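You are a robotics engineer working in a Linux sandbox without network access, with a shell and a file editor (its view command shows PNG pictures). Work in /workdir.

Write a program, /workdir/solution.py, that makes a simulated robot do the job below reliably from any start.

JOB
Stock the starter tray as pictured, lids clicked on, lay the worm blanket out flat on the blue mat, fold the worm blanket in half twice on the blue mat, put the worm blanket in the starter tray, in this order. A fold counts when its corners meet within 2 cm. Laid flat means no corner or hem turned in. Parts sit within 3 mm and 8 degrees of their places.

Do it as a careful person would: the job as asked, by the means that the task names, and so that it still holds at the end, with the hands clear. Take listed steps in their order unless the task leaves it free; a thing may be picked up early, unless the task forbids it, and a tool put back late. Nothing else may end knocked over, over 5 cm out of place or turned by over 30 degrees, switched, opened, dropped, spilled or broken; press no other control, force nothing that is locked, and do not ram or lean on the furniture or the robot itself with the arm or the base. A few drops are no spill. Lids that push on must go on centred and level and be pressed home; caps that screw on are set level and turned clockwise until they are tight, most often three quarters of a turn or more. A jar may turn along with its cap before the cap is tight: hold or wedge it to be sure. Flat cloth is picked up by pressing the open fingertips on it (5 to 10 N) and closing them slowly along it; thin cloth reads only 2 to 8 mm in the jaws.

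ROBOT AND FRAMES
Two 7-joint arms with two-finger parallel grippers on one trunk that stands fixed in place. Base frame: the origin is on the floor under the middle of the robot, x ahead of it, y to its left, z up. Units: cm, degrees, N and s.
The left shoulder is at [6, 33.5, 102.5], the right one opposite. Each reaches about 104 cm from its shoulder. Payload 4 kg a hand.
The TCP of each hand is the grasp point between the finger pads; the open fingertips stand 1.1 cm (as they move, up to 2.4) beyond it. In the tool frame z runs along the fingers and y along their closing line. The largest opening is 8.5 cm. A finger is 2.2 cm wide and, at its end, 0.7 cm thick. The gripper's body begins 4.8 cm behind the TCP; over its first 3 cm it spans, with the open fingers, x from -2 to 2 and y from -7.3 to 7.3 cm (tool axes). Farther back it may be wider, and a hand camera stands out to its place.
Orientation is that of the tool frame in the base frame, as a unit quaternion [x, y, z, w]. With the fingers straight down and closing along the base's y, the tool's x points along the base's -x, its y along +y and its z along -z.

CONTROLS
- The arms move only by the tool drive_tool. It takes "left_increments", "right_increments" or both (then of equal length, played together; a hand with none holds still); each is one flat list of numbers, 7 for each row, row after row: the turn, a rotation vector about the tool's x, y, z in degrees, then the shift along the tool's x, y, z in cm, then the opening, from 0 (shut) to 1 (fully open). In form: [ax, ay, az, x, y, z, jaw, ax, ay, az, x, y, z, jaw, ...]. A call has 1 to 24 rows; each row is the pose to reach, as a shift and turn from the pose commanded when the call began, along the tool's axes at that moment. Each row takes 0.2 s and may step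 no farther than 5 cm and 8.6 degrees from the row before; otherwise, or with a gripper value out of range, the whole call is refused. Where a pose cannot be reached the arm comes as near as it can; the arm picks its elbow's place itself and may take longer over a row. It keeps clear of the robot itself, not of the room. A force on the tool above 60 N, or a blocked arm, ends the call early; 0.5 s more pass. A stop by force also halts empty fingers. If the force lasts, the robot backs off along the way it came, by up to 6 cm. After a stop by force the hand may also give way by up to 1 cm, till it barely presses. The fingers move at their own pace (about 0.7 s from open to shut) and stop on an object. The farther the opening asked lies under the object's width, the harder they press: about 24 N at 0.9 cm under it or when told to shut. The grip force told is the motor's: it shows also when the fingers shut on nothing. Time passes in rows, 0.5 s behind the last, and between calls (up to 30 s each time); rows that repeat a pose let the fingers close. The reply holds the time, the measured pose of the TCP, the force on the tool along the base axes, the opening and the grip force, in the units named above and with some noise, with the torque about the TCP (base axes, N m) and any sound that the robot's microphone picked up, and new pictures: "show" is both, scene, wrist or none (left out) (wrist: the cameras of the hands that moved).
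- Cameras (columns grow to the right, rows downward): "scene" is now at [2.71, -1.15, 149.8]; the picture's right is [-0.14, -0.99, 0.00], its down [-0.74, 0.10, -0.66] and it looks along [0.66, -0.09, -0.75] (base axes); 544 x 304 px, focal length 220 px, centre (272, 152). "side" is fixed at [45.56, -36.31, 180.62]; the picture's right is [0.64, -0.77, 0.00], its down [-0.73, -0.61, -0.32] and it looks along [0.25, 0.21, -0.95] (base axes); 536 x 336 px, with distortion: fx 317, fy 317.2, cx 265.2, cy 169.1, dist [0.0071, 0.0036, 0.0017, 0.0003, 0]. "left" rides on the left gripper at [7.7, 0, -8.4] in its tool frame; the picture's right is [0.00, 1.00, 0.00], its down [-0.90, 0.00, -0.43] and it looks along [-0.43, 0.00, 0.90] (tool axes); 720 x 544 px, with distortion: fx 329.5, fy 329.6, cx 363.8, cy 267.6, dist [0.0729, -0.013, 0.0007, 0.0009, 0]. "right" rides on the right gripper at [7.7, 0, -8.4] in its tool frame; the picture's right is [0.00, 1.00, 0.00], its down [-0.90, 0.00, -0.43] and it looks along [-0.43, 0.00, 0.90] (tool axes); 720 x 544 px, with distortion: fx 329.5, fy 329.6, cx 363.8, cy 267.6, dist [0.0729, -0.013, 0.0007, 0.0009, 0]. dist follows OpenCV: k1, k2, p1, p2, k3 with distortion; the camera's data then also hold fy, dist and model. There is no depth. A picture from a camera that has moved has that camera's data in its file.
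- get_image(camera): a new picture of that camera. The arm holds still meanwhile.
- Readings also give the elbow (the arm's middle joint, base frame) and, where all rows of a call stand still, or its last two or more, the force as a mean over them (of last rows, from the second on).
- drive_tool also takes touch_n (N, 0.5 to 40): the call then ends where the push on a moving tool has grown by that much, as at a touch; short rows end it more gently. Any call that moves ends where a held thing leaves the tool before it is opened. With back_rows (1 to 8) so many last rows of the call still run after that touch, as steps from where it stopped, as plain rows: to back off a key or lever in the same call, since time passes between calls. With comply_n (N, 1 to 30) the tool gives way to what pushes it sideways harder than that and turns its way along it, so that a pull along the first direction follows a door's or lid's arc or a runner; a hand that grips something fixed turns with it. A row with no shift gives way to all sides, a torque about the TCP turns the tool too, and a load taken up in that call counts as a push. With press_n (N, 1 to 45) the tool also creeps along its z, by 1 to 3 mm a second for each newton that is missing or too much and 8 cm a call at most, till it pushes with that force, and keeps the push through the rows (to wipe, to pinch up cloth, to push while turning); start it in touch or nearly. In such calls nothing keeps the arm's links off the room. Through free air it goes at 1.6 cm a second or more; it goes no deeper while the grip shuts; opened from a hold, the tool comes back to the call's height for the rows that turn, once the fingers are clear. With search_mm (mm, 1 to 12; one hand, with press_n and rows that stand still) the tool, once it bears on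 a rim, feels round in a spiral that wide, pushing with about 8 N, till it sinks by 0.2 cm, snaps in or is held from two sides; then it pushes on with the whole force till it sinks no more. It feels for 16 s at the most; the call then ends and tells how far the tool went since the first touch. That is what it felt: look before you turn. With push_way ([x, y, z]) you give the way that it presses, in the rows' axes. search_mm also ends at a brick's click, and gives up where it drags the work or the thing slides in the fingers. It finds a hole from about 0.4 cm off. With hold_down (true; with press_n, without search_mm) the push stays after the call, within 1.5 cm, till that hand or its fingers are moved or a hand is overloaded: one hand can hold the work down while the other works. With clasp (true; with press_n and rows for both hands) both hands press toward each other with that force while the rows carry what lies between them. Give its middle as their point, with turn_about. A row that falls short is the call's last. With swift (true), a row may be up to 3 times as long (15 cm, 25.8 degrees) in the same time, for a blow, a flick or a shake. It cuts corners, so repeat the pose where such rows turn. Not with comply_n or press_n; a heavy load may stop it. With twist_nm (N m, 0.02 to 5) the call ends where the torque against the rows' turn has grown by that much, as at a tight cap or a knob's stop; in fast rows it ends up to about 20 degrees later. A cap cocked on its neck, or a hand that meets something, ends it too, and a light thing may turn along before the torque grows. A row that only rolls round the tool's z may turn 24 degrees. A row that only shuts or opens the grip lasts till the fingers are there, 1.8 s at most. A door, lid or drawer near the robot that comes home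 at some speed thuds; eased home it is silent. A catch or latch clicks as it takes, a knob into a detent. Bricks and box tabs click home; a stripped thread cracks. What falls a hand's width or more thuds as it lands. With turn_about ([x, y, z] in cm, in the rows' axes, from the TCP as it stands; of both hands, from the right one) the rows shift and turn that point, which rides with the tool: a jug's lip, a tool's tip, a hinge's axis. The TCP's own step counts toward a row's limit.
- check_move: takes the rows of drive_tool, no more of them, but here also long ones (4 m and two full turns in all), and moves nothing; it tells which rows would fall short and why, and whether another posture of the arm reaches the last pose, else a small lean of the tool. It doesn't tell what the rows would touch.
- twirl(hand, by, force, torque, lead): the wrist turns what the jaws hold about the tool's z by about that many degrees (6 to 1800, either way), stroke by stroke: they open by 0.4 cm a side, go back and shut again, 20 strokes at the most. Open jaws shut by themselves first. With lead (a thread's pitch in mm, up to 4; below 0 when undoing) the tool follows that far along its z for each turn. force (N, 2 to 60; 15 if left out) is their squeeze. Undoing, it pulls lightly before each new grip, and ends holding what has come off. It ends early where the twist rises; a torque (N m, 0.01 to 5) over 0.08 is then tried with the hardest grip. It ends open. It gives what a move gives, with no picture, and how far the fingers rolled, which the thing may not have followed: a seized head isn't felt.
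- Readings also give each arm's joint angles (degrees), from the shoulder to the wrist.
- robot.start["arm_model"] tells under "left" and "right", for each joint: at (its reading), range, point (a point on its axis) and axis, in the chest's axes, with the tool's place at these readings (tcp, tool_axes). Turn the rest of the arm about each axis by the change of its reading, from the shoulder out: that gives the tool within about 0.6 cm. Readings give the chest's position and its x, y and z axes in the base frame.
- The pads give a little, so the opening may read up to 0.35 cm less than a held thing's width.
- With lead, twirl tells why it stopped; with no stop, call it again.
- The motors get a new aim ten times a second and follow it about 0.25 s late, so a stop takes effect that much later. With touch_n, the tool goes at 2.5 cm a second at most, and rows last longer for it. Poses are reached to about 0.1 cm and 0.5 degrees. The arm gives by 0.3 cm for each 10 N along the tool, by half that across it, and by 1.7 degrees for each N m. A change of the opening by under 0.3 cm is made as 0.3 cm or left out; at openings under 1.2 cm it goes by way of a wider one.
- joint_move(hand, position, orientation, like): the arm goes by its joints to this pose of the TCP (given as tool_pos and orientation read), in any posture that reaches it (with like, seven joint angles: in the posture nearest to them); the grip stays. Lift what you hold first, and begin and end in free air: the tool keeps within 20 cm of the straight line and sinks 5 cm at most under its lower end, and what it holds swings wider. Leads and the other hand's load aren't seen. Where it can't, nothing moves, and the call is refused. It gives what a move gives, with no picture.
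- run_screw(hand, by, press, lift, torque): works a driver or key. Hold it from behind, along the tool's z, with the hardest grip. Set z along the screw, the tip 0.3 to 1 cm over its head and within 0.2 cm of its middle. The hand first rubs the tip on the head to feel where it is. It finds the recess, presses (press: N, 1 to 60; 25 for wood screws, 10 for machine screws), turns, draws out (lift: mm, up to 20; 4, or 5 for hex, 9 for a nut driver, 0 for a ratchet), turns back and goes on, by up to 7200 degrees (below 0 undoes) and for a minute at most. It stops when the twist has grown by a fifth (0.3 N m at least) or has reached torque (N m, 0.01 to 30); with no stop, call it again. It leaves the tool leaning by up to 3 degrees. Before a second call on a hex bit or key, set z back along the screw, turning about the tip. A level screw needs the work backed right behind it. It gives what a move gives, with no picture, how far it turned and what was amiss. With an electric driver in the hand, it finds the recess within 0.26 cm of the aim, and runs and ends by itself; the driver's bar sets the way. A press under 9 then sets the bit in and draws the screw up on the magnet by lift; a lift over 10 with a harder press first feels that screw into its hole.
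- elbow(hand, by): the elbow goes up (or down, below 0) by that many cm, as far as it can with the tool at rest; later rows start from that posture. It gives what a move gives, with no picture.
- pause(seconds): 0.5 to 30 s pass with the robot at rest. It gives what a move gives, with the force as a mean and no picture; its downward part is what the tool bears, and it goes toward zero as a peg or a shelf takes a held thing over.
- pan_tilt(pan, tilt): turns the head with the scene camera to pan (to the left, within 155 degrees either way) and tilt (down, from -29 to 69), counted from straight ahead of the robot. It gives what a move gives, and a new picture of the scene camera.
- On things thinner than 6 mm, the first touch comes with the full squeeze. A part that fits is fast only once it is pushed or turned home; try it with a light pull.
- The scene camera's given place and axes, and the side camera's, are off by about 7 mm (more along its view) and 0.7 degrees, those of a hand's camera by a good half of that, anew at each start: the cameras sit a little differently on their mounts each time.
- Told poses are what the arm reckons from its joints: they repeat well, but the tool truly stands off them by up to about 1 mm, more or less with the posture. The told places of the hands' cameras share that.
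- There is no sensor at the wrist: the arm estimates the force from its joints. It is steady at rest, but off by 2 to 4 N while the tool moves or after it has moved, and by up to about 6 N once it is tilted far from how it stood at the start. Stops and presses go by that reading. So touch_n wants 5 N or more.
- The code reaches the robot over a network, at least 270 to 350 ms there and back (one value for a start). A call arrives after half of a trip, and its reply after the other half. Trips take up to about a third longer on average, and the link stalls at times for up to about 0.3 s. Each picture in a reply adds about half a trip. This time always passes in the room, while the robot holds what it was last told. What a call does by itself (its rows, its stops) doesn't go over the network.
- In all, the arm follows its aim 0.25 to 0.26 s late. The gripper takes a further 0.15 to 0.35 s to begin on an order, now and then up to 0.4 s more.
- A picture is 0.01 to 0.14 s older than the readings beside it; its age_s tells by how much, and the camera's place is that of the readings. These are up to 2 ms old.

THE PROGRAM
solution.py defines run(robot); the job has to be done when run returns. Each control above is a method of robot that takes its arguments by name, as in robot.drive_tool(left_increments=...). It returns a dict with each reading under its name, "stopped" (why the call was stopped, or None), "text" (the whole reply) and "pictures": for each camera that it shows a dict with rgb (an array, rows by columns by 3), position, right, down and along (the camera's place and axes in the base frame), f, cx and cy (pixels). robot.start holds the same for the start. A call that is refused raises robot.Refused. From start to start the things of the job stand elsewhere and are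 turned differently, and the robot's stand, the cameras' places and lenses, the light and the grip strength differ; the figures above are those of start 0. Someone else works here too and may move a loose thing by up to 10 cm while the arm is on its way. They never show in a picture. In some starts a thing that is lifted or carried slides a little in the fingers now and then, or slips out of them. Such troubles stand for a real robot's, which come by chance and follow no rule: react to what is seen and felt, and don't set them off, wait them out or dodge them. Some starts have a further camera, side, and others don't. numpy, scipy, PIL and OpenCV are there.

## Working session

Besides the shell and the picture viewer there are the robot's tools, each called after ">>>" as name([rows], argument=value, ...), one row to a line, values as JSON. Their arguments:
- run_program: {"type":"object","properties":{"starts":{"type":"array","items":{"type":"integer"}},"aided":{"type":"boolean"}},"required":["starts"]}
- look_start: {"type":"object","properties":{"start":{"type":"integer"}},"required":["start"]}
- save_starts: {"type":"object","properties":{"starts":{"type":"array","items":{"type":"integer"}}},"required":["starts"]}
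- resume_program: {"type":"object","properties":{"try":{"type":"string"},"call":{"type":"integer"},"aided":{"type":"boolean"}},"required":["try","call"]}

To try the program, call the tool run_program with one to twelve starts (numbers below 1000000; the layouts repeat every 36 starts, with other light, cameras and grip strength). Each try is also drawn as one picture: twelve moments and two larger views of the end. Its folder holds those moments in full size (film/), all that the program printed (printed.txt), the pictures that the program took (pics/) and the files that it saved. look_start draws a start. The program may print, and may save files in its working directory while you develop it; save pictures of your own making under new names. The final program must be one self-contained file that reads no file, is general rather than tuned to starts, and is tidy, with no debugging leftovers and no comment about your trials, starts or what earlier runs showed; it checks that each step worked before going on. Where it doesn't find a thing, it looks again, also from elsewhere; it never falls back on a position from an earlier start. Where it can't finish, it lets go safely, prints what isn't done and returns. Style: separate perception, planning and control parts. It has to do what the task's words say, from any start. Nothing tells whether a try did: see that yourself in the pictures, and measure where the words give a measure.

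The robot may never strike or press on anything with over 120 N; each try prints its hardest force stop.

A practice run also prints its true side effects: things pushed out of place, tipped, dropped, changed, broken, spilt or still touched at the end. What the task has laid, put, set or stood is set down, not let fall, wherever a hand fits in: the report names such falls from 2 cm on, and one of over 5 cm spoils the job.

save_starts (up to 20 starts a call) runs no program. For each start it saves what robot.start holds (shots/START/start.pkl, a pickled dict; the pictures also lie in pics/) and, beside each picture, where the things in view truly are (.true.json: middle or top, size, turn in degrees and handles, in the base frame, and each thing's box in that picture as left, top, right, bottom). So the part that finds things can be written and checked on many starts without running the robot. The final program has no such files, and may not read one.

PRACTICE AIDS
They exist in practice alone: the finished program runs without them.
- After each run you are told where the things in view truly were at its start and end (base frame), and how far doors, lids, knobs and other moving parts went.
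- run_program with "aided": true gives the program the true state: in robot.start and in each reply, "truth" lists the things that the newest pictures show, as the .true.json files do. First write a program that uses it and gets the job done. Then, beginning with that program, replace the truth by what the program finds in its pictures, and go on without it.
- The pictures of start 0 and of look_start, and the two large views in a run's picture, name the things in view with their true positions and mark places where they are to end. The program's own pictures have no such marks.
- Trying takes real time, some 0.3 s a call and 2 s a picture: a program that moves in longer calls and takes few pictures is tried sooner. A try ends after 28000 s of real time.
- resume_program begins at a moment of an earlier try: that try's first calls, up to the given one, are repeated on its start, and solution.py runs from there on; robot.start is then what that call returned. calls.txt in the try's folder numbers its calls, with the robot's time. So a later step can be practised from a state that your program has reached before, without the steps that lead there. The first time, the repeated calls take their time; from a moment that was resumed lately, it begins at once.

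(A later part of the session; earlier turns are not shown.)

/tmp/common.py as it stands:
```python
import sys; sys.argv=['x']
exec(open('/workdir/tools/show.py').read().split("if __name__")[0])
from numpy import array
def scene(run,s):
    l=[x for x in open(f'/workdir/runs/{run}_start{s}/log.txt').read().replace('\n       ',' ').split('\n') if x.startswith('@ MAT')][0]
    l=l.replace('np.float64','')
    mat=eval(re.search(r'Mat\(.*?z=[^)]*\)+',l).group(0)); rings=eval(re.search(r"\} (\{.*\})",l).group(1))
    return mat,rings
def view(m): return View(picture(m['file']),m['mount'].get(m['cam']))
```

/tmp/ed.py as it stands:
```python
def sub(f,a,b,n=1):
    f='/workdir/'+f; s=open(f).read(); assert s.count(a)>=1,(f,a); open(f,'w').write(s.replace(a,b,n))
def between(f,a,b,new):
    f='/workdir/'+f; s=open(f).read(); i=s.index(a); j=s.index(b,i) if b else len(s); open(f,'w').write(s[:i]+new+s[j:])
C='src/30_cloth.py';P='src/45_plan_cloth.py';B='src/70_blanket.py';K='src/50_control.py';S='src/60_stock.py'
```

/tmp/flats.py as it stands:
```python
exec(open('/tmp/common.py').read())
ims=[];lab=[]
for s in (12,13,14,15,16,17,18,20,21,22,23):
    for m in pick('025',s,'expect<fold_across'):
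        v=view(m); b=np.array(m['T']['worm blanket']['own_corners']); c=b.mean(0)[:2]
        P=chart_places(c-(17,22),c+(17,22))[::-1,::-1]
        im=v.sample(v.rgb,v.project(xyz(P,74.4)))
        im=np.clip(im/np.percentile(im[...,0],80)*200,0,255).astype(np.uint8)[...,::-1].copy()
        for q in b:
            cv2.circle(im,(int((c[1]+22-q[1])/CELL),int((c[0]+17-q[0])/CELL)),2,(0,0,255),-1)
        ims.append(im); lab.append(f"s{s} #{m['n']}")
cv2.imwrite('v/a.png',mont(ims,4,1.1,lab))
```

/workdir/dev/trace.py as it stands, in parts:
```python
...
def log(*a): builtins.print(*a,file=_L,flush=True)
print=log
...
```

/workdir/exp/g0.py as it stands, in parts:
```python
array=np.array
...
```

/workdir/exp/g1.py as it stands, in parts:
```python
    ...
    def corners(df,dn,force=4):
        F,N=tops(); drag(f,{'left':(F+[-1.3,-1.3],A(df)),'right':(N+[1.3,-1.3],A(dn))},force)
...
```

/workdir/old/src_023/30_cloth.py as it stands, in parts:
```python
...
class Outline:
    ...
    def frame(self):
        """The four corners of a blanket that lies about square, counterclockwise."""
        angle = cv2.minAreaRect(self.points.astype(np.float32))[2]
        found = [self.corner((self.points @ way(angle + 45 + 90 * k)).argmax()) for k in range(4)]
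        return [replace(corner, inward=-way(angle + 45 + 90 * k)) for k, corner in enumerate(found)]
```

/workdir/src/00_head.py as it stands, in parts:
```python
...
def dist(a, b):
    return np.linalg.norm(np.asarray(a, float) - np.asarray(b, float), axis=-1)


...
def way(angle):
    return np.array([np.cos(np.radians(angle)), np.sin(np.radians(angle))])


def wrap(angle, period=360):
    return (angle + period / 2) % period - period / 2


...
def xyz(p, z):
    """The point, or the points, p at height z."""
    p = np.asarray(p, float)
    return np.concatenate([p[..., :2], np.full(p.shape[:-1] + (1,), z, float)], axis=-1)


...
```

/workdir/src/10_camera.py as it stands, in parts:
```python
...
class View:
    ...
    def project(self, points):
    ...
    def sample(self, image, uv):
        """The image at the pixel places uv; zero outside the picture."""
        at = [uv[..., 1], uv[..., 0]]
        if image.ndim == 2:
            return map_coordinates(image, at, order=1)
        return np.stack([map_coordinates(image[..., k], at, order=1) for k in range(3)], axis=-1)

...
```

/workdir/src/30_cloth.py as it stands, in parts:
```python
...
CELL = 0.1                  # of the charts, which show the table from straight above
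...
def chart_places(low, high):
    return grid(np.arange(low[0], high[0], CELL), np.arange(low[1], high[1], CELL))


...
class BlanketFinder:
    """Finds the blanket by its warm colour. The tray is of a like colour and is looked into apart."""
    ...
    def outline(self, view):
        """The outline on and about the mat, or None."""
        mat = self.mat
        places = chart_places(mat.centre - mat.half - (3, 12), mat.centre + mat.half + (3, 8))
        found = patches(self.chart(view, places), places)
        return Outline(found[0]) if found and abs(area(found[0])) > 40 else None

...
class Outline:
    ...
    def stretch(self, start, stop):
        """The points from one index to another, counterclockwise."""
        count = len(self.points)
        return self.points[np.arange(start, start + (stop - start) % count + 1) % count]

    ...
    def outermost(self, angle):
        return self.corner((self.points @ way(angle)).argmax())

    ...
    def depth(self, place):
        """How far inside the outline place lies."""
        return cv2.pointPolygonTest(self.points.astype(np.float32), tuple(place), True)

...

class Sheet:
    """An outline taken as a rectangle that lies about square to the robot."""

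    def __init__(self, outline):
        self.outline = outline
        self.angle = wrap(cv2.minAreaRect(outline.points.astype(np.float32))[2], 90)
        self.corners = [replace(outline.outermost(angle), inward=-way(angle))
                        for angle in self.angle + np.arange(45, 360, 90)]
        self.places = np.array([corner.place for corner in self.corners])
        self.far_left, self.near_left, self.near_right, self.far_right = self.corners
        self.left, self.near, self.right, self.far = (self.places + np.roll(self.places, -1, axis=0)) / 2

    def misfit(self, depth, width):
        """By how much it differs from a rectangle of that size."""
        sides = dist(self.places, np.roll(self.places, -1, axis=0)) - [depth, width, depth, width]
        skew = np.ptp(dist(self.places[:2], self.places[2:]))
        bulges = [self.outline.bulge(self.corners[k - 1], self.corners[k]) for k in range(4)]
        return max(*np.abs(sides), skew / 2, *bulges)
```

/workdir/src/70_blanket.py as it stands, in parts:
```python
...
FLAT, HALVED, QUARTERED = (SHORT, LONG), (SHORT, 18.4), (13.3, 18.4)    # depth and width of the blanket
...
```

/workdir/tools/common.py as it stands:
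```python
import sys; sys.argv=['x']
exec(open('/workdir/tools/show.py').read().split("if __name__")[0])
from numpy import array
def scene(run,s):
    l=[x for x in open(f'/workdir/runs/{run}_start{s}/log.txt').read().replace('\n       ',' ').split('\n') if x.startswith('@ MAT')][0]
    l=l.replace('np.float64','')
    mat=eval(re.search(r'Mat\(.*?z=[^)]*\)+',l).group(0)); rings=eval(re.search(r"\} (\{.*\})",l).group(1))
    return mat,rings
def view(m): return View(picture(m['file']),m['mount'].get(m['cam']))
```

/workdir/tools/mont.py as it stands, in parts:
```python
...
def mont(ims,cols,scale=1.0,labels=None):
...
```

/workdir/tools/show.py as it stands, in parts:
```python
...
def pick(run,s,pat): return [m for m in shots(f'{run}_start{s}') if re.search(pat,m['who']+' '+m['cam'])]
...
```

View /workdir/v/b.png

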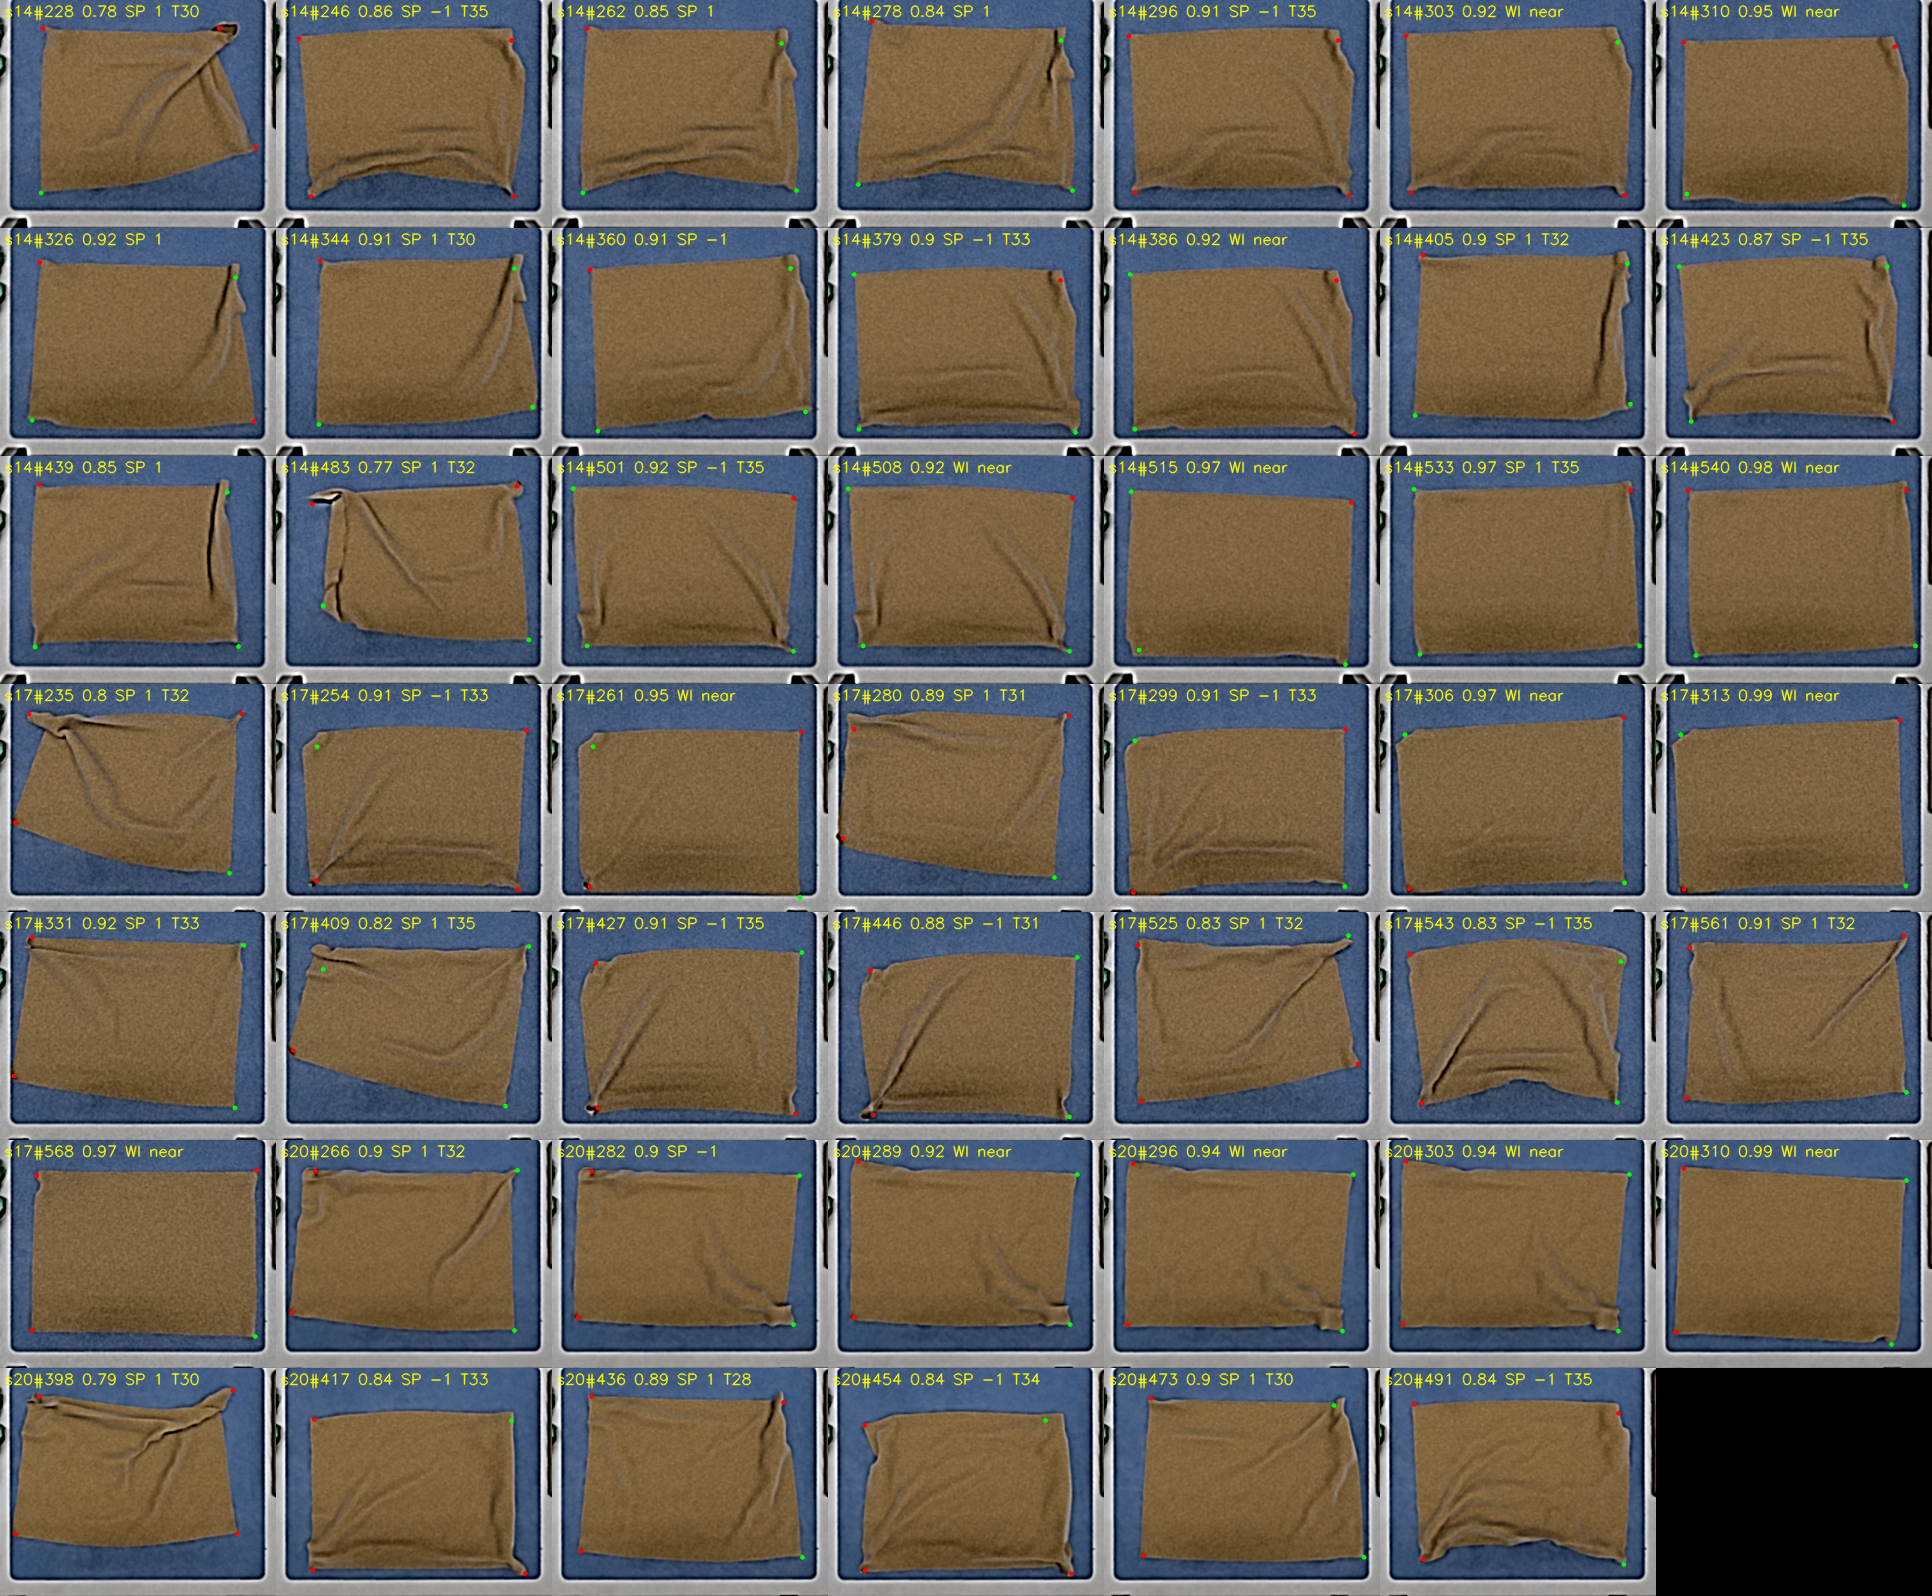

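View /workdir/v/a.png

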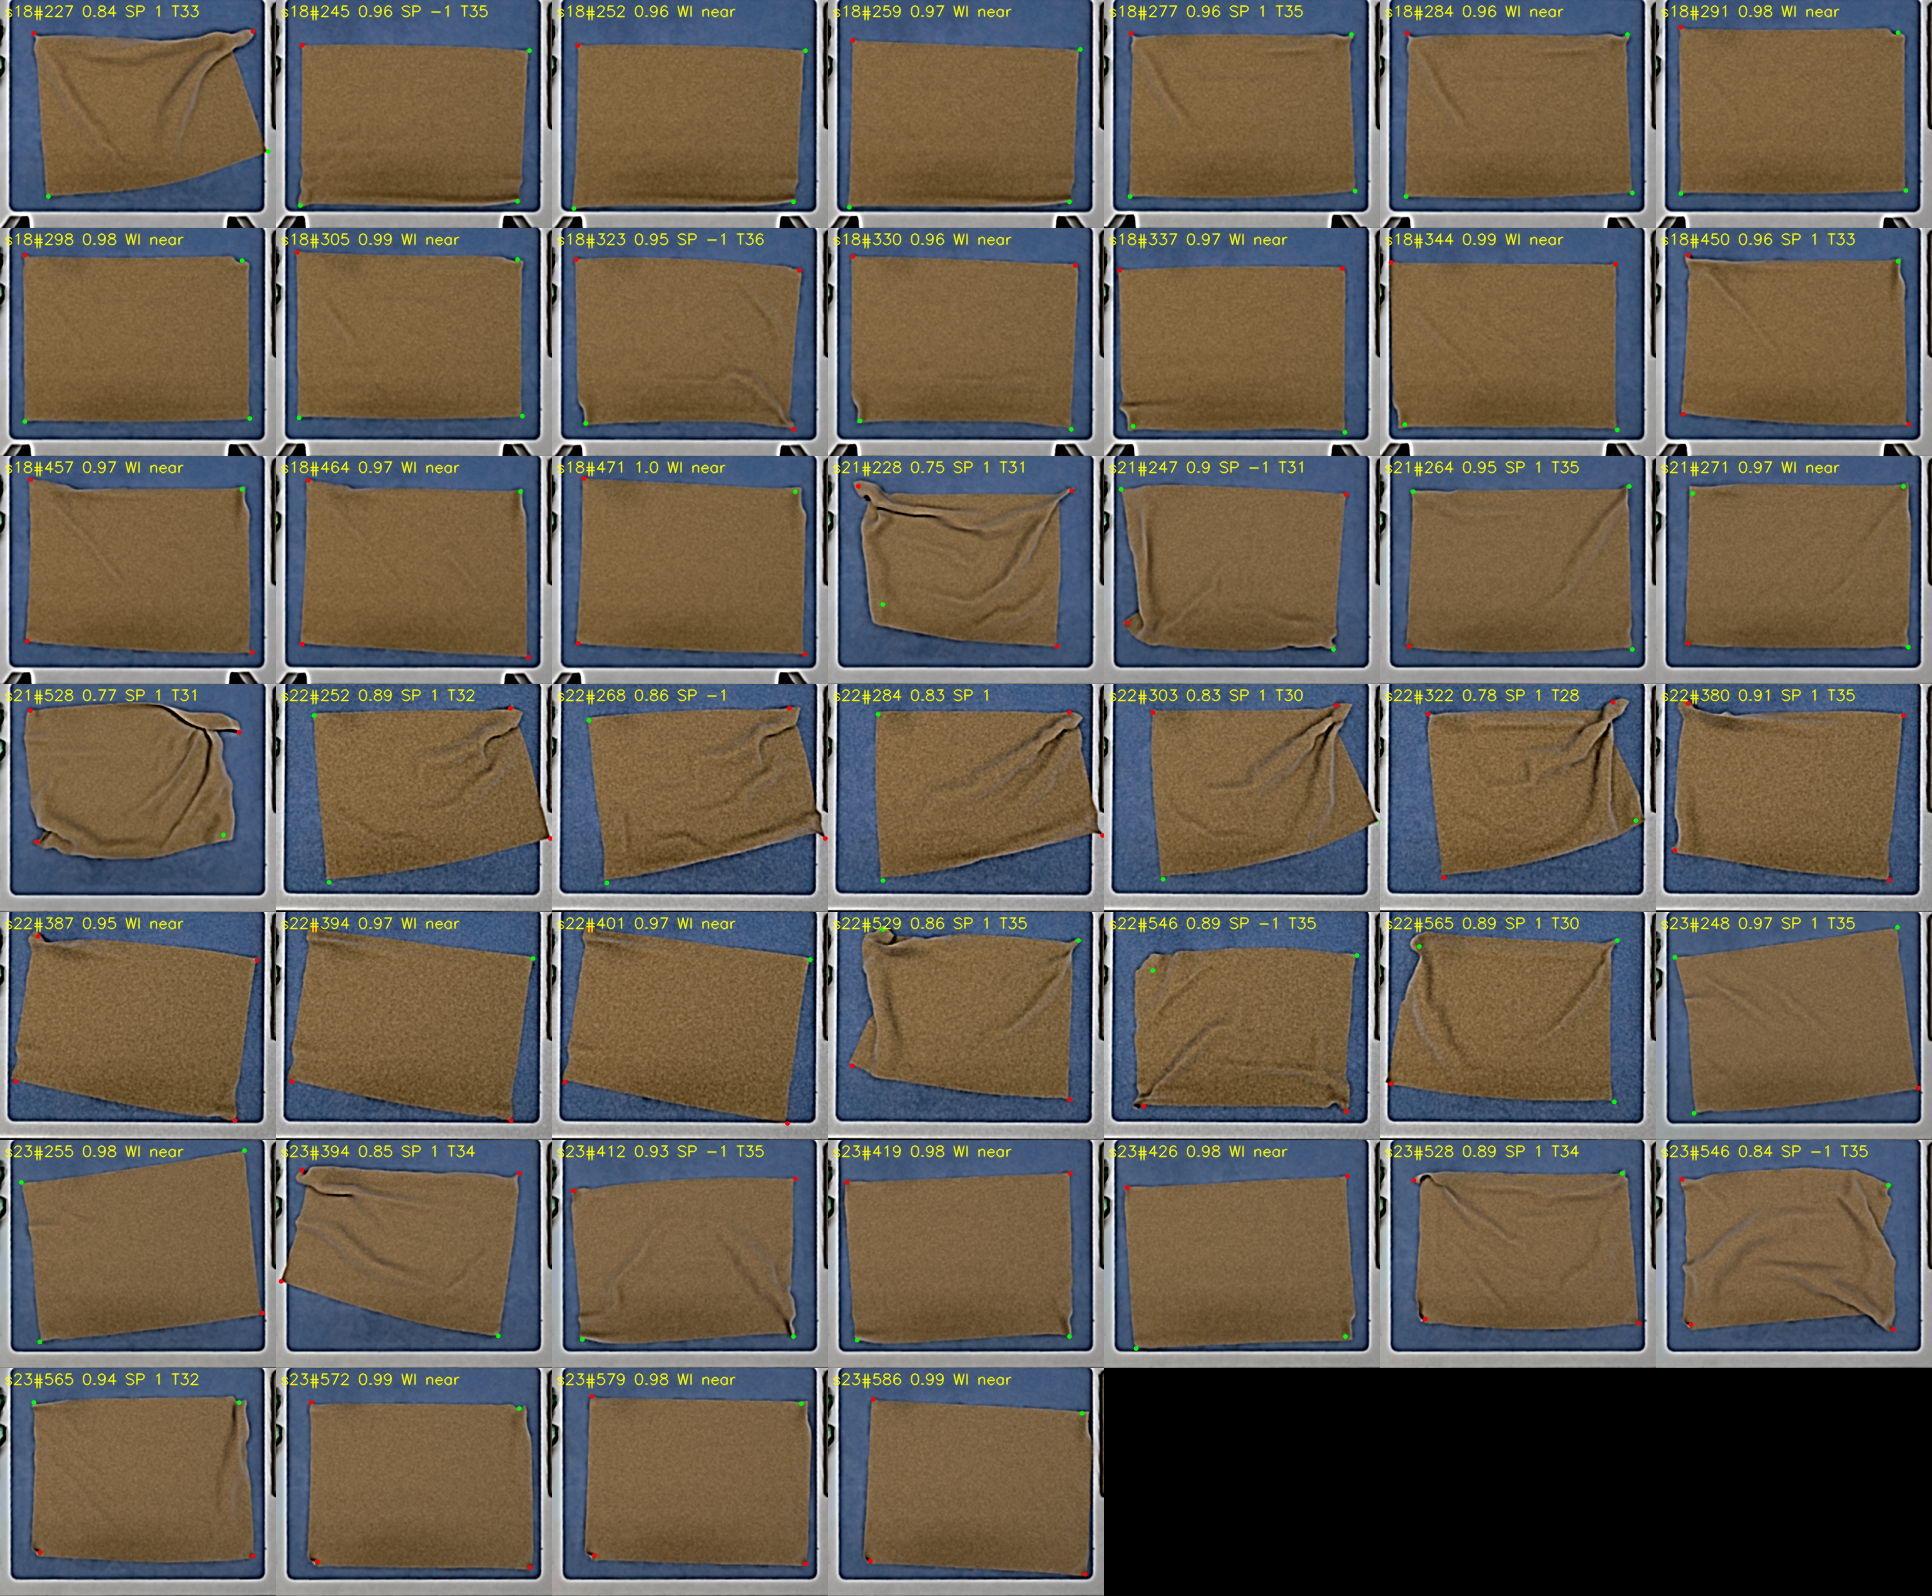

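```bash
cd /workdir; cp -r src old/src_029; cat > /tmp/e1.py <<'E'
exec(open('/tmp/ed.py').read())
between(C,'class Sheet:',None,'''class Sheet:
    """An outline taken as a rectangle that lies about square to the robot.

    Corners count counterclockwise from the far left one, and so do the sides that begin at them.
    """

    def __init__(self, outline):
        self.outline = outline
        self.angle = wrap(cv2.minAreaRect(outline.points.astype(np.float32))[2], 90)
        self.corners = [replace(outline.outermost(angle), inward=-way(angle))
                        for angle in self.angle + np.arange(45, 360, 90)]
        self.places = np.array([corner.place for corner in self.corners])
        self.sides = [outline.stretch(self.corners[k].index, self.corners[(k + 1) % 4].index) for k in range(4)]
        lines = [straight_part(side, self.angle + 90 * k + 90) for k, side in enumerate(self.sides)]
        self.outward = np.array([outward for outward, _ in lines])
        self.frame = np.array([np.linalg.solve(self.outward[[k - 1, k]], [lines[k - 1][1], lines[k][1]])
                               for k in range(4)])
        self.left, self.near, self.right, self.far = (self.frame + np.roll(self.frame, -1, axis=0)) / 2

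    def lengths(self):
        return dist(self.frame, np.roll(self.frame, -1, axis=0))

    def notches(self):
        """Where the outline falls short of the frame: (place on the outline, way from the frame to there)."""
        points = self.outline.points
        nearest = points[dist(points[:, None], self.frame).argmin(axis=0)]
        notches = [(place, (place - corner) * (self.outline.depth(corner) < 0))
                   for place, corner in zip(nearest, self.frame)]
        for side, corner, outward in zip(self.sides, self.frame, self.outward):
            middle = side[min(25, len(side) // 2):max(len(side) - 25, len(side) // 2 + 1)]
            place = middle[(middle @ outward).argmin()]
            notches.append((place, min((place - corner) @ outward, 0) * outward))
        return notches

    def misfit(self, depth, width):
        """By how much it differs from a rectangle of that size."""
        skew = np.ptp(dist(self.frame[:2], self.frame[2:]))
        astray = [np.abs((side - corner) @ outward).max()
                  for side, corner, outward in zip(self.sides, self.frame, self.outward)]
        return max(*np.abs(self.lengths() - [depth, width, depth, width]), skew / 2, *astray)
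''')
sub(C,'class Sheet:','''def straight_part(points, facing):
    """The line along which most of a side runs, as (outward way, its reach that way); dents count little."""
    ways = way(facing + np.arange(-15, 15.1, 0.25)).T
    reaches = ways @ points[::3].T
    lines = np.percentile(reaches, np.arange(35, 100, 5), axis=1)
    off = reaches - lines[..., None]
    cost = np.where(off > 0, np.minimum(off, 1.5), np.minimum(-off, 0.35)).sum(axis=-1)
    best = np.unravel_index(cost.argmin(), cost.shape)
    return ways[best[1]], lines[best]


class Sheet:''')
E
python /tmp/e1.py; cat > /tmp/notch.py <<'E'
import sys
exec(open('/workdir/tools/flats.py').read().split("if __name__")[0])
rows=[];ims=[];lab=[]
for s in range(12,24):
    mat,rings=scene('025',s); F=BlanketFinder(mat,rings)
    for m in pick('025',s,'survey.*lay_flat'):
        b=m['T'].get('worm blanket')
        if not b or b['lies_open']<0.94: continue
        v=view(m); sh=Sheet(F.outline(v)); c=np.array(b['own_corners']); c=c[dist(c[:,None,:2],sh.frame).argmin(0)]
        N=sh.notches(); g=[np.linalg.norm(n[1]) for n in N]
        print(s,m['n'],b['lies_open'],'cov %.3f'%sh.outline.cover,'len',np.round(sh.lengths(),1),'skew %.1f'%np.ptp(dist(sh.frame[:2],sh.frame[2:])),'gap',np.round(g,1),'true',np.round(dist(c[:,:2],sh.frame),1),'z',np.round(c[:,2]-74.3,1),'mis %.1f'%sh.misfit(*FLAT))
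        for k in range(4): rows.append((g[k],dist(c[k,:2],sh.frame[k]),c[k,2]-74.3))
r=np.array(rows)
for lo,hi in((0,.3),(.3,.5),(.5,.7),(.7,.9),(.9,1.2),(1.2,5)):
    x=r[(r[:,0]>=lo)&(r[:,0]<hi)]; print(lo,hi,len(x),np.percentile(x[:,1],[10,50,90,100]))
E
python /tmp/notch.py
```

```text
12 223 0.94 cov 0.943 len [24.1 37.3 27.5 36.7] skew 0.1 gap [0.  0.2 0.4 0.1 0.2 0.2 0.3 0.2] true [1.4 0.4 0.2 0.3] z [0.6 1.  0.  0.5] mis 3.1
12 230 0.95 cov 0.961 len [24.3 36.9 27.8 37.5] skew 1.9 gap [0.  0.3 0.3 0.2 0.1 0.3 0.2 0.2] true [3.  0.5 0.2 0.1] z [0.3 1.  0.  0.4] mis 2.9
12 237 0.99 cov 0.995 len [26.5 37.3 27.5 37.3] skew 0.4 gap [0.2 0.  0.2 0.1 0.1 0.1 0.1 0.3] true [0.3 0.4 0.3 0.3] z [0.4 0.8 0.  0.5] mis 0.7
12 463 0.94 cov 0.949 len [27.5 36.9 26.5 34.8] skew 1.5 gap [0.  1.  0.6 0.4 0.3 0.9 0.3 0.1] true [0.1 1.1 0.4 0.4] z [1.1 1.  0.  0. ] mis 2.4
12 470 0.97 cov 0.985 len [27.1 37.5 27.1 36.3] skew 1.1 gap [0.  0.1 0.4 0.7 0.1 0.1 0.1 0.1] true [0.1 0.2 0.1 0.9] z [1.2 0.3 0.  0. ] mis 0.9
13 285 0.99 cov 0.987 len [26.7 37.  27.4 37.2] skew 0.4 gap [0.7 0.4 0.2 0.1 0.1 0.2 0.1 0.7] true [1.3 0.3 0.4 0.5] z [1.1 0.  0.  0.7] mis 0.8
13 292 0.99 cov 0.997 len [26.7 36.9 27.6 37.4] skew 0.1 gap [0.3 0.4 0.2 0.  0.1 0.2 0.1 0.1] true [0.7 0.2 0.5 0.4] z [0.9 0.  0.  0.5] mis 0.5
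14 310 0.95 cov 0.972 len [27.  37.2 27.3 37.1] skew 1.1 gap [0.  0.7 0.5 2.5 0.1 1.  1.7 0.2] true [0.3 1.6 0.8 2.6] z [0.5 0.  0.1 0.4] mis 2.7
14 515 0.97 cov 0.974 len [27.5 37.  26.2 36.7] skew 0.5 gap [0.2 1.3 0.  0.3 0.6 0.5 0.1 0.1] true [0.3 2.4 1.2 0.5] z [0.  0.  0.1 0.8] mis 1.5
14 533 0.97 cov 0.979 len [27.  37.5 27.3 35.9] skew 0.3 gap [0.2 1.1 0.7 0.  0.3 0.6 0.5 0.1] true [0.6 0.9 0.6 0.9] z [0.1 0.  0.1 0.7] mis 1.3
14 540 0.98 cov 0.984 len [27.2 37.4 27.  36.4] skew 0.3 gap [0.3 1.  0.5 0.1 0.4 0.4 0.6 0.1] true [0.3 0.9 0.4 0.9] z [0.2 0.  0.  0.8] mis 1.0
15 278 0.95 cov 0.949 len [27.8 36.9 26.3 35. ] skew 0.0 gap [1.6 0.2 0.  0.1 1.  0.2 0.2 1.6] true [2.2 0.4 0.4 0.4] z [0.4 0.  1.2 0. ] mis 2.2
15 285 0.99 cov 0.983 len [27.  37.1 27.  36.5] skew 0.1 gap [0.  0.3 0.  0.1 0.1 0.2 0.1 0.2] true [0.6 0.1 0.2 0.3] z [0.2 0.  1.1 0. ] mis 0.7
15 500 0.95 cov 0.948 len [25.3 37.1 28.3 35.2] skew 1.2 gap [0.  0.4 1.5 0.5 0.5 1.2 0.1 0.1] true [0.3 0.6 1.6 0.8] z [1.5 0.  0.8 0. ] mis 2.0
15 507 0.96 cov 0.953 len [25.5 37.4 27.9 35.2] skew 0.8 gap [0.  0.2 1.1 0.5 0.3 0.9 0.1 0.1] true [0.5 0.3 1.1 0.7] z [1.5 0.  0.7 0. ] mis 2.0
15 514 0.99 cov 0.991 len [26.8 36.9 27.6 36.8] skew 0.2 gap [0.  0.4 0.6 0.6 0.2 0.6 0.  0.1] true [0.5 0.6 0.8 0.4] z [1.5 0.  0.9 0. ] mis 0.9
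16 289 0.95 cov 0.952 len [27.5 37.4 25.  36.8] skew 1.5 gap [0.  0.6 0.1 0.5 0.1 0.1 1.6 0.6] true [0.5 0.3 0.3 1.5] z [0.  0.  0.  2.2] mis 2.2
16 296 0.97 cov 0.972 len [27.6 37.3 25.7 37.2] skew 0.5 gap [0.  0.6 0.2 0.  0.1 0.1 1.4 0.1] true [0.5 0.3 0.2 0.3] z [0.  0.  0.  1.5] mis 1.5
16 303 0.97 cov 0.980 len [27.3 37.4 26.5 36.8] skew 1.0 gap [0.  0.7 0.  0.  0.1 0.1 1.2 0.2] true [0.4 0.2 0.3 0.5] z [ 0.  -0.2  0.   1.7] mis 1.2
16 310 0.98 cov 0.984 len [27.3 37.2 26.5 37.2] skew 0.3 gap [0.  0.6 0.2 0.  0.1 0.2 1.2 0.1] true [0.5 0.3 0.3 0.4] z [0.  0.  0.  1.3] mis 1.2
16 342 0.97 cov 0.974 len [26.5 37.2 26.7 37.3] skew 0.4 gap [0.2 0.5 0.  0.2 0.1 0.2 1.  0.2] true [0.3 1.9 0.5 0.3] z [0.  1.1 0.2 1.3] mis 1.2
16 481 0.97 cov 0.980 len [26.4 36.6 27.5 37.2] skew 0.2 gap [0.2 0.  0.2 0.2 0.2 1.  0.1 0.2] true [0.3 1.1 0.2 0.1] z [0.  0.  0.  0.4] mis 1.0
16 488 0.99 cov 0.997 len [27.1 37.  27.3 37.5] skew 0.1 gap [0.2 0.  0.2 0.  0.1 1.1 0.1 0.1] true [0.3 0.3 0.2 0.2] z [0.  0.  0.  0.5] mis 1.1
17 261 0.95 cov 0.959 len [26.9 36.2 26.9 36.6] skew 0.5 gap [2.4 0.9 0.  0.1 0.7 0.3 0.1 1.4] true [3.6 1.8 0.8 0.3] z [0.  1.7 0.1 0.6] mis 3.0
17 306 0.97 cov 0.974 len [26.6 36.2 26.8 37.7] skew 1.0 gap [1.7 0.2 0.  0.  0.1 0.3 0.1 0.8] true [1.6 0.7 0.6 0.2] z [0.  1.7 0.1 0.5] mis 2.1
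17 313 0.99 cov 0.992 len [26.6 37.2 27.3 37.4] skew 0.0 gap [1.7 0.  0.  0.  0.1 0.3 0.1 1. ] true [1.4 0.5 0.5 0.3] z [0.  1.7 0.1 0.5] mis 2.6
17 568 0.97 cov 0.981 len [26.4 37.4 27.3 36.7] skew 0.0 gap [0.2 0.1 0.4 0.  1.  0.1 0.3 0.1] true [0.5 0.1 0.2 0.3] z [1.1 1.  0.  0.2] mis 1.0
18 245 0.96 cov 0.954 len [26.4 36.3 26.3 37.3] skew 0.7 gap [0.2 0.  1.  0.5 0.2 0.5 0.1 0.2] true [0.2 0.5 1.  0.3] z [0.3 0.1 0.  0. ] mis 1.0
18 252 0.96 cov 0.963 len [27.  36.6 25.9 37.3] skew 1.4 gap [0.2 0.  0.7 0.4 0.1 0.2 0.1 0.2] true [0.3 0.5 0.6 0.3] z [0.3 0.  0.  0. ] mis 1.3
18 259 0.97 cov 0.975 len [27.3 37.  25.9 37.4] skew 0.5 gap [0.  0.  0.9 0.1 0.1 0.4 0.1 0.1] true [0.2 0.3 0.8 0.3] z [0.3 0.  0.  0. ] mis 1.3
18 277 0.96 cov 0.964 len [27.8 37.5 26.  35.8] skew 0.5 gap [0.5 1.1 0.6 0.2 0.1 0.9 0.1 0.4] true [0.6 0.9 0.2 0.6] z [0.5 0.  0.  0. ] mis 1.4
18 284 0.96 cov 0.966 len [27.5 37.5 26.1 35.8] skew 0.3 gap [0.5 0.8 0.4 0.  0.1 0.5 0.1 0.4] true [0.7 0.6 0.2 0.5] z [0.5 0.  0.  0. ] mis 1.4
18 291 0.98 cov 0.993 len [27.  37.2 27.  37.3] skew 0.1 gap [0.1 0.2 0.5 0.9 0.1 0.1 0.1 0.3] true [0.6 0.1 0.3 1. ] z [0.5 0.  0.  0. ] mis 1.0
18 298 0.98 cov 0.994 len [27.1 37.2 27.1 37.3] skew 0.1 gap [0.1 0.2 0.5 0.9 0.1 0.2 0.1 0.4] true [0.5 0.1 0.3 1.1] z [0.5 0.  0.  0. ] mis 1.1
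18 305 0.99 cov 0.985 len [27.2 36.9 26.6 37.2] skew 0.6 gap [0.  0.3 0.5 0.5 0.1 0.2 0.1 0.4] true [0.4 0.1 0.4 0.6] z [0.5 0.  0.  0. ] mis 0.6
18 323 0.95 cov 0.956 len [28.  34.9 25.8 37.5] skew 0.2 gap [0.8 1.1 0.  0.6 0.9 0.2 0.1 0.7] true [0.7 1.1 1.6 0.6] z [0.4 0.  0.3 0.7] mis 2.3
18 330 0.96 cov 0.977 len [27.2 36.3 26.2 37.6] skew 0.1 gap [0.2 1.  0.  0.3 0.8 0.1 0.1 0.1] true [0.1 1.2 1.1 0.4] z [0.4 0.  0.  0.7] mis 1.0
18 337 0.97 cov 0.983 len [26.8 36.7 26.9 37.5] skew 0.0 gap [0.2 0.9 0.  0.4 0.7 0.2 0.  0.3] true [0.1 1.7 0.6 0.5] z [0.4 0.  0.1 0.8] mis 1.0
18 344 0.99 cov 0.990 len [27.1 36.9 27.  37.5] skew 0.8 gap [0.1 0.9 0.  0.1 0.8 0.1 0.1 0.1] true [0.2 1.8 0.5 0.2] z [0.4 0.  0.1 0.6] mis 0.9
18 450 0.96 cov 0.955 len [25.6 37.3 28.1 35.5] skew 0.9 gap [0.  0.2 1.1 0.7 0.2 0.7 0.7 0.3] true [1.1 0.1 1.  0.9] z [0.7 0.2 0.3 0. ] mis 1.7
18 457 0.97 cov 0.961 len [26.9 36.9 27.3 36.1] skew 1.9 gap [0.  0.4 0.5 0.7 0.2 0.3 0.7 1.2] true [0.4 0.4 0.6 1.1] z [0.4 0.2 0.3 0. ] mis 1.2
18 464 0.97 cov 0.973 len [26.4 37.4 27.2 36.2] skew 1.4 gap [0.  0.1 0.1 0.7 0.1 0.1 0.7 0.6] true [0.8 0.2 0.2 1. ] z [0.5 0.2 0.4 0. ] mis 1.0
18 471 1.0 cov 1.003 len [27.5 37.3 27.2 37. ] skew 0.9 gap [0.  0.2 0.1 0.8 0.2 0.1 0.8 0.1] true [0.3 0.1 0.3 1.8] z [0.3 0.2 0.4 0. ] mis 1.0
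20 296 0.94 cov 0.935 len [26.6 35.3 25.6 37.2] skew 1.1 gap [0.4 0.  0.  0.2 0.1 0.5 0.1 0.7] true [0.9 0.3 1.  0.4] z [1.  1.2 0.  0.1] mis 1.9
20 303 0.94 cov 0.940 len [26.8 35.3 25.6 37.3] skew 0.9 gap [0.3 0.1 0.  0.2 0.1 0.6 0.2 0.7] true [0.9 0.4 1.  0.4] z [0.5 1.2 0.  0. ] mis 1.9
20 310 0.99 cov 0.995 len [27.4 37.  27.  37. ] skew 0.8 gap [0.1 0.  0.8 0.  0.1 0.8 0.1 0.1] true [0.3 0.1 1.1 0.4] z [0.9 1.1 0.  0. ] mis 0.9
21 264 0.95 cov 0.956 len [26.5 37.3 26.8 35.6] skew 0.6 gap [0.  0.7 0.7 0.1 0.1 0.5 0.3 0.3] true [0.3 0.9 0.3 0.6] z [0.  1.3 0.  0. ] mis 1.6
21 271 0.97 cov 0.974 len [27.  36.9 26.8 36.9] skew 0.9 gap [0.5 0.5 0.3 0.6 0.1 0.3 0.6 0.5] true [1.5 0.7 0.1 1.5] z [0.  1.3 0.  0. ] mis 0.7
22 387 0.95 cov 0.963 len [24.7 37.4 28.6 37.1] skew 0.8 gap [0.  0.2 1.  0.5 0.5 1.3 0.4 1.5] true [0.9 0.5 1.  0.7] z [1.1 0.9 0.8 0.4] mis 2.5
22 394 0.97 cov 0.976 len [25.4 37.4 28.  37. ] skew 0.9 gap [0.  0.3 0.8 0.1 0.5 1.  0.2 0.1] true [0.4 0.5 0.8 0.3] z [1.3 0.9 0.8 0.1] mis 1.8
22 401 0.97 cov 0.983 len [25.6 37.4 27.9 36.9] skew 0.6 gap [0.  0.2 0.2 0.2 0.4 0.2 0.1 0.1] true [0.4 0.3 0.4 0.5] z [1.4 0.5 0.2 0.1] mis 1.6
23 248 0.97 cov 0.970 len [26.8 37.  27.1 36.3] skew 0.8 gap [0.  1.1 0.2 0.1 0.4 0.9 0.2 0.1] true [1.  1.  0.3 0.2] z [0.  0.  0.7 0. ] mis 1.1
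23 255 0.98 cov 0.982 len [26.6 36.8 27.4 37. ] skew 1.5 gap [0.  0.5 0.2 0.2 0.3 0.4 0.1 0.1] true [0.8 0.5 0.5 0.3] z [0.  0.  0.8 0. ] mis 0.8
23 419 0.98 cov 0.976 len [27.3 36.1 26.5 37.7] skew 0.3 gap [0.4 1.1 0.2 0.1 0.1 0.6 0.4 0.2] true [0.5 0.9 0.8 0.2] z [1.  0.  0.  0.3] mis 1.4
23 426 0.98 cov 0.982 len [26.7 37.1 27.1 37. ] skew 0.9 gap [0.3 0.5 0.8 0.  0.1 0.1 0.7 0.1] true [0.6 0.3 1.9 0.2] z [1.  0.  0.  0.3] mis 0.8
23 565 0.94 cov 0.951 len [25.9 37.1 28.4 35. ] skew 1.6 gap [0.8 0.8 1.6 0.8 0.2 1.1 0.5 0.6] true [0.5 1.4 1.8 1.4] z [0.1 0.8 1.1 0. ] mis 2.2
23 572 0.99 cov 0.988 len [27.1 37.6 27.2 36.5] skew 0.2 gap [0.1 0.9 0.3 0.9 0.1 0.1 0.8 0.1] true [0.2 1.6 0.6 2.1] z [0.3 0.9 1.1 0. ] mis 1.3
23 579 0.98 cov 0.990 len [27.1 37.1 27.2 37. ] skew 0.6 gap [0.  1.1 0.2 0.8 0.1 0.1 0.7 0.1] true [0.3 1.8 0.5 1.9] z [0.4 0.9 1.1 0. ] mis 1.3
23 586 0.99 cov 0.991 len [27.  37.3 27.2 37. ] skew 0.2 gap [0.1 0.7 0.1 0.9 0.1 0.1 0.8 0.1] true [0.3 1.1 0.4 2. ] z [0.3 1.1 1.1 0. ] mis 0.9
0 0.3 137 [0.16 0.36 0.84 2.98]
0.3 0.5 32 [0.2  0.49 0.77 1.89]
0.5 0.7 21 [0.26 0.56 1.27 1.54]
0.7 0.9 20 [0.57 1.   1.83 1.95]
0.9 1.2 18 [0.92 1.05 1.82 2.1 ]
1.2 5 8 [1.52 2.03 2.93 3.58]
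```

```bash
cd /workdir; cat > /tmp/seamdata.py <<'E'
import sys
exec(open('/workdir/tools/flats.py').read().split("if __name__")[0])
def data():
    D=[]
    for s in (12,13,14,15,16,17,18,20,21,22,23):
        mat,rings=scene('025',s); F=BlanketFinder(mat,rings); seen=[]
        for m in pick('025',s,'survey.*expect'):
            b=m['T'].get('worm blanket')
            if b and b['lies_open']<0.6: D.append((f"25/{s}#{m['n']}",m,F))
    mat,rings=scene('025',23); F=BlanketFinder(mat,rings)
    for r in ('026','027','028','029'):
        for m in pick(r,23,'survey'):
            b=m['T'].get('worm blanket')
            if b and m['cam']=='left': D.append((f"{r[1:]}#{m['n']}",m,F))
    return D
def hpchart(m,F,c,half,gain=900):
    v=view(m); P=chart_places(c-half,c+half)[::-1,::-1]
    g=np.log(v.sample(v.rgb,v.project(xyz(P,F.mat.z+0.4))).mean(-1)+.01).astype(np.float32)
    im=np.clip(128+gain*(cv2.GaussianBlur(g,(0,0),0.8)-cv2.GaussianBlur(g,(0,0),5)),0,255).astype(np.uint8); im=np.dstack([im]*3)
    px=lambda q:(int((c[1]+half[1]-q[1])/CELL),int((c[0]+half[0]-q[0])/CELL))
    b=np.array(m['T']['worm blanket']['own_corners'])
    for q in b: cv2.circle(im,px(q),2,(0,0,255) if q[2]>74.45 else (0,200,0),-1)
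    return im,px
if __name__=='__main__':
    D=data(); H=[d for d in D if d[1]['T']['worm blanket']['lies_open']>0.495]; Q=[d for d in D if d[1]['T']['worm blanket']['lies_open']<0.35]
    print(len(H),len(Q))
    for S,half,f,cols,sc in ((H,(16,12),'a',7,1.1),(Q,(9.5,12),'b',6,1.3)):
        ims=[hpchart(m,F,F.outline(view(m)).centre,np.array(half))[0] for n,m,F in S]
        cv2.imwrite(f'v/{f}.png',mont([i[:int(half[0]*20),:int(half[1]*20)] for i in ims],cols,sc,[d[0] for d in S]))
E
python /tmp/seamdata.py
```

```text
25 14
```

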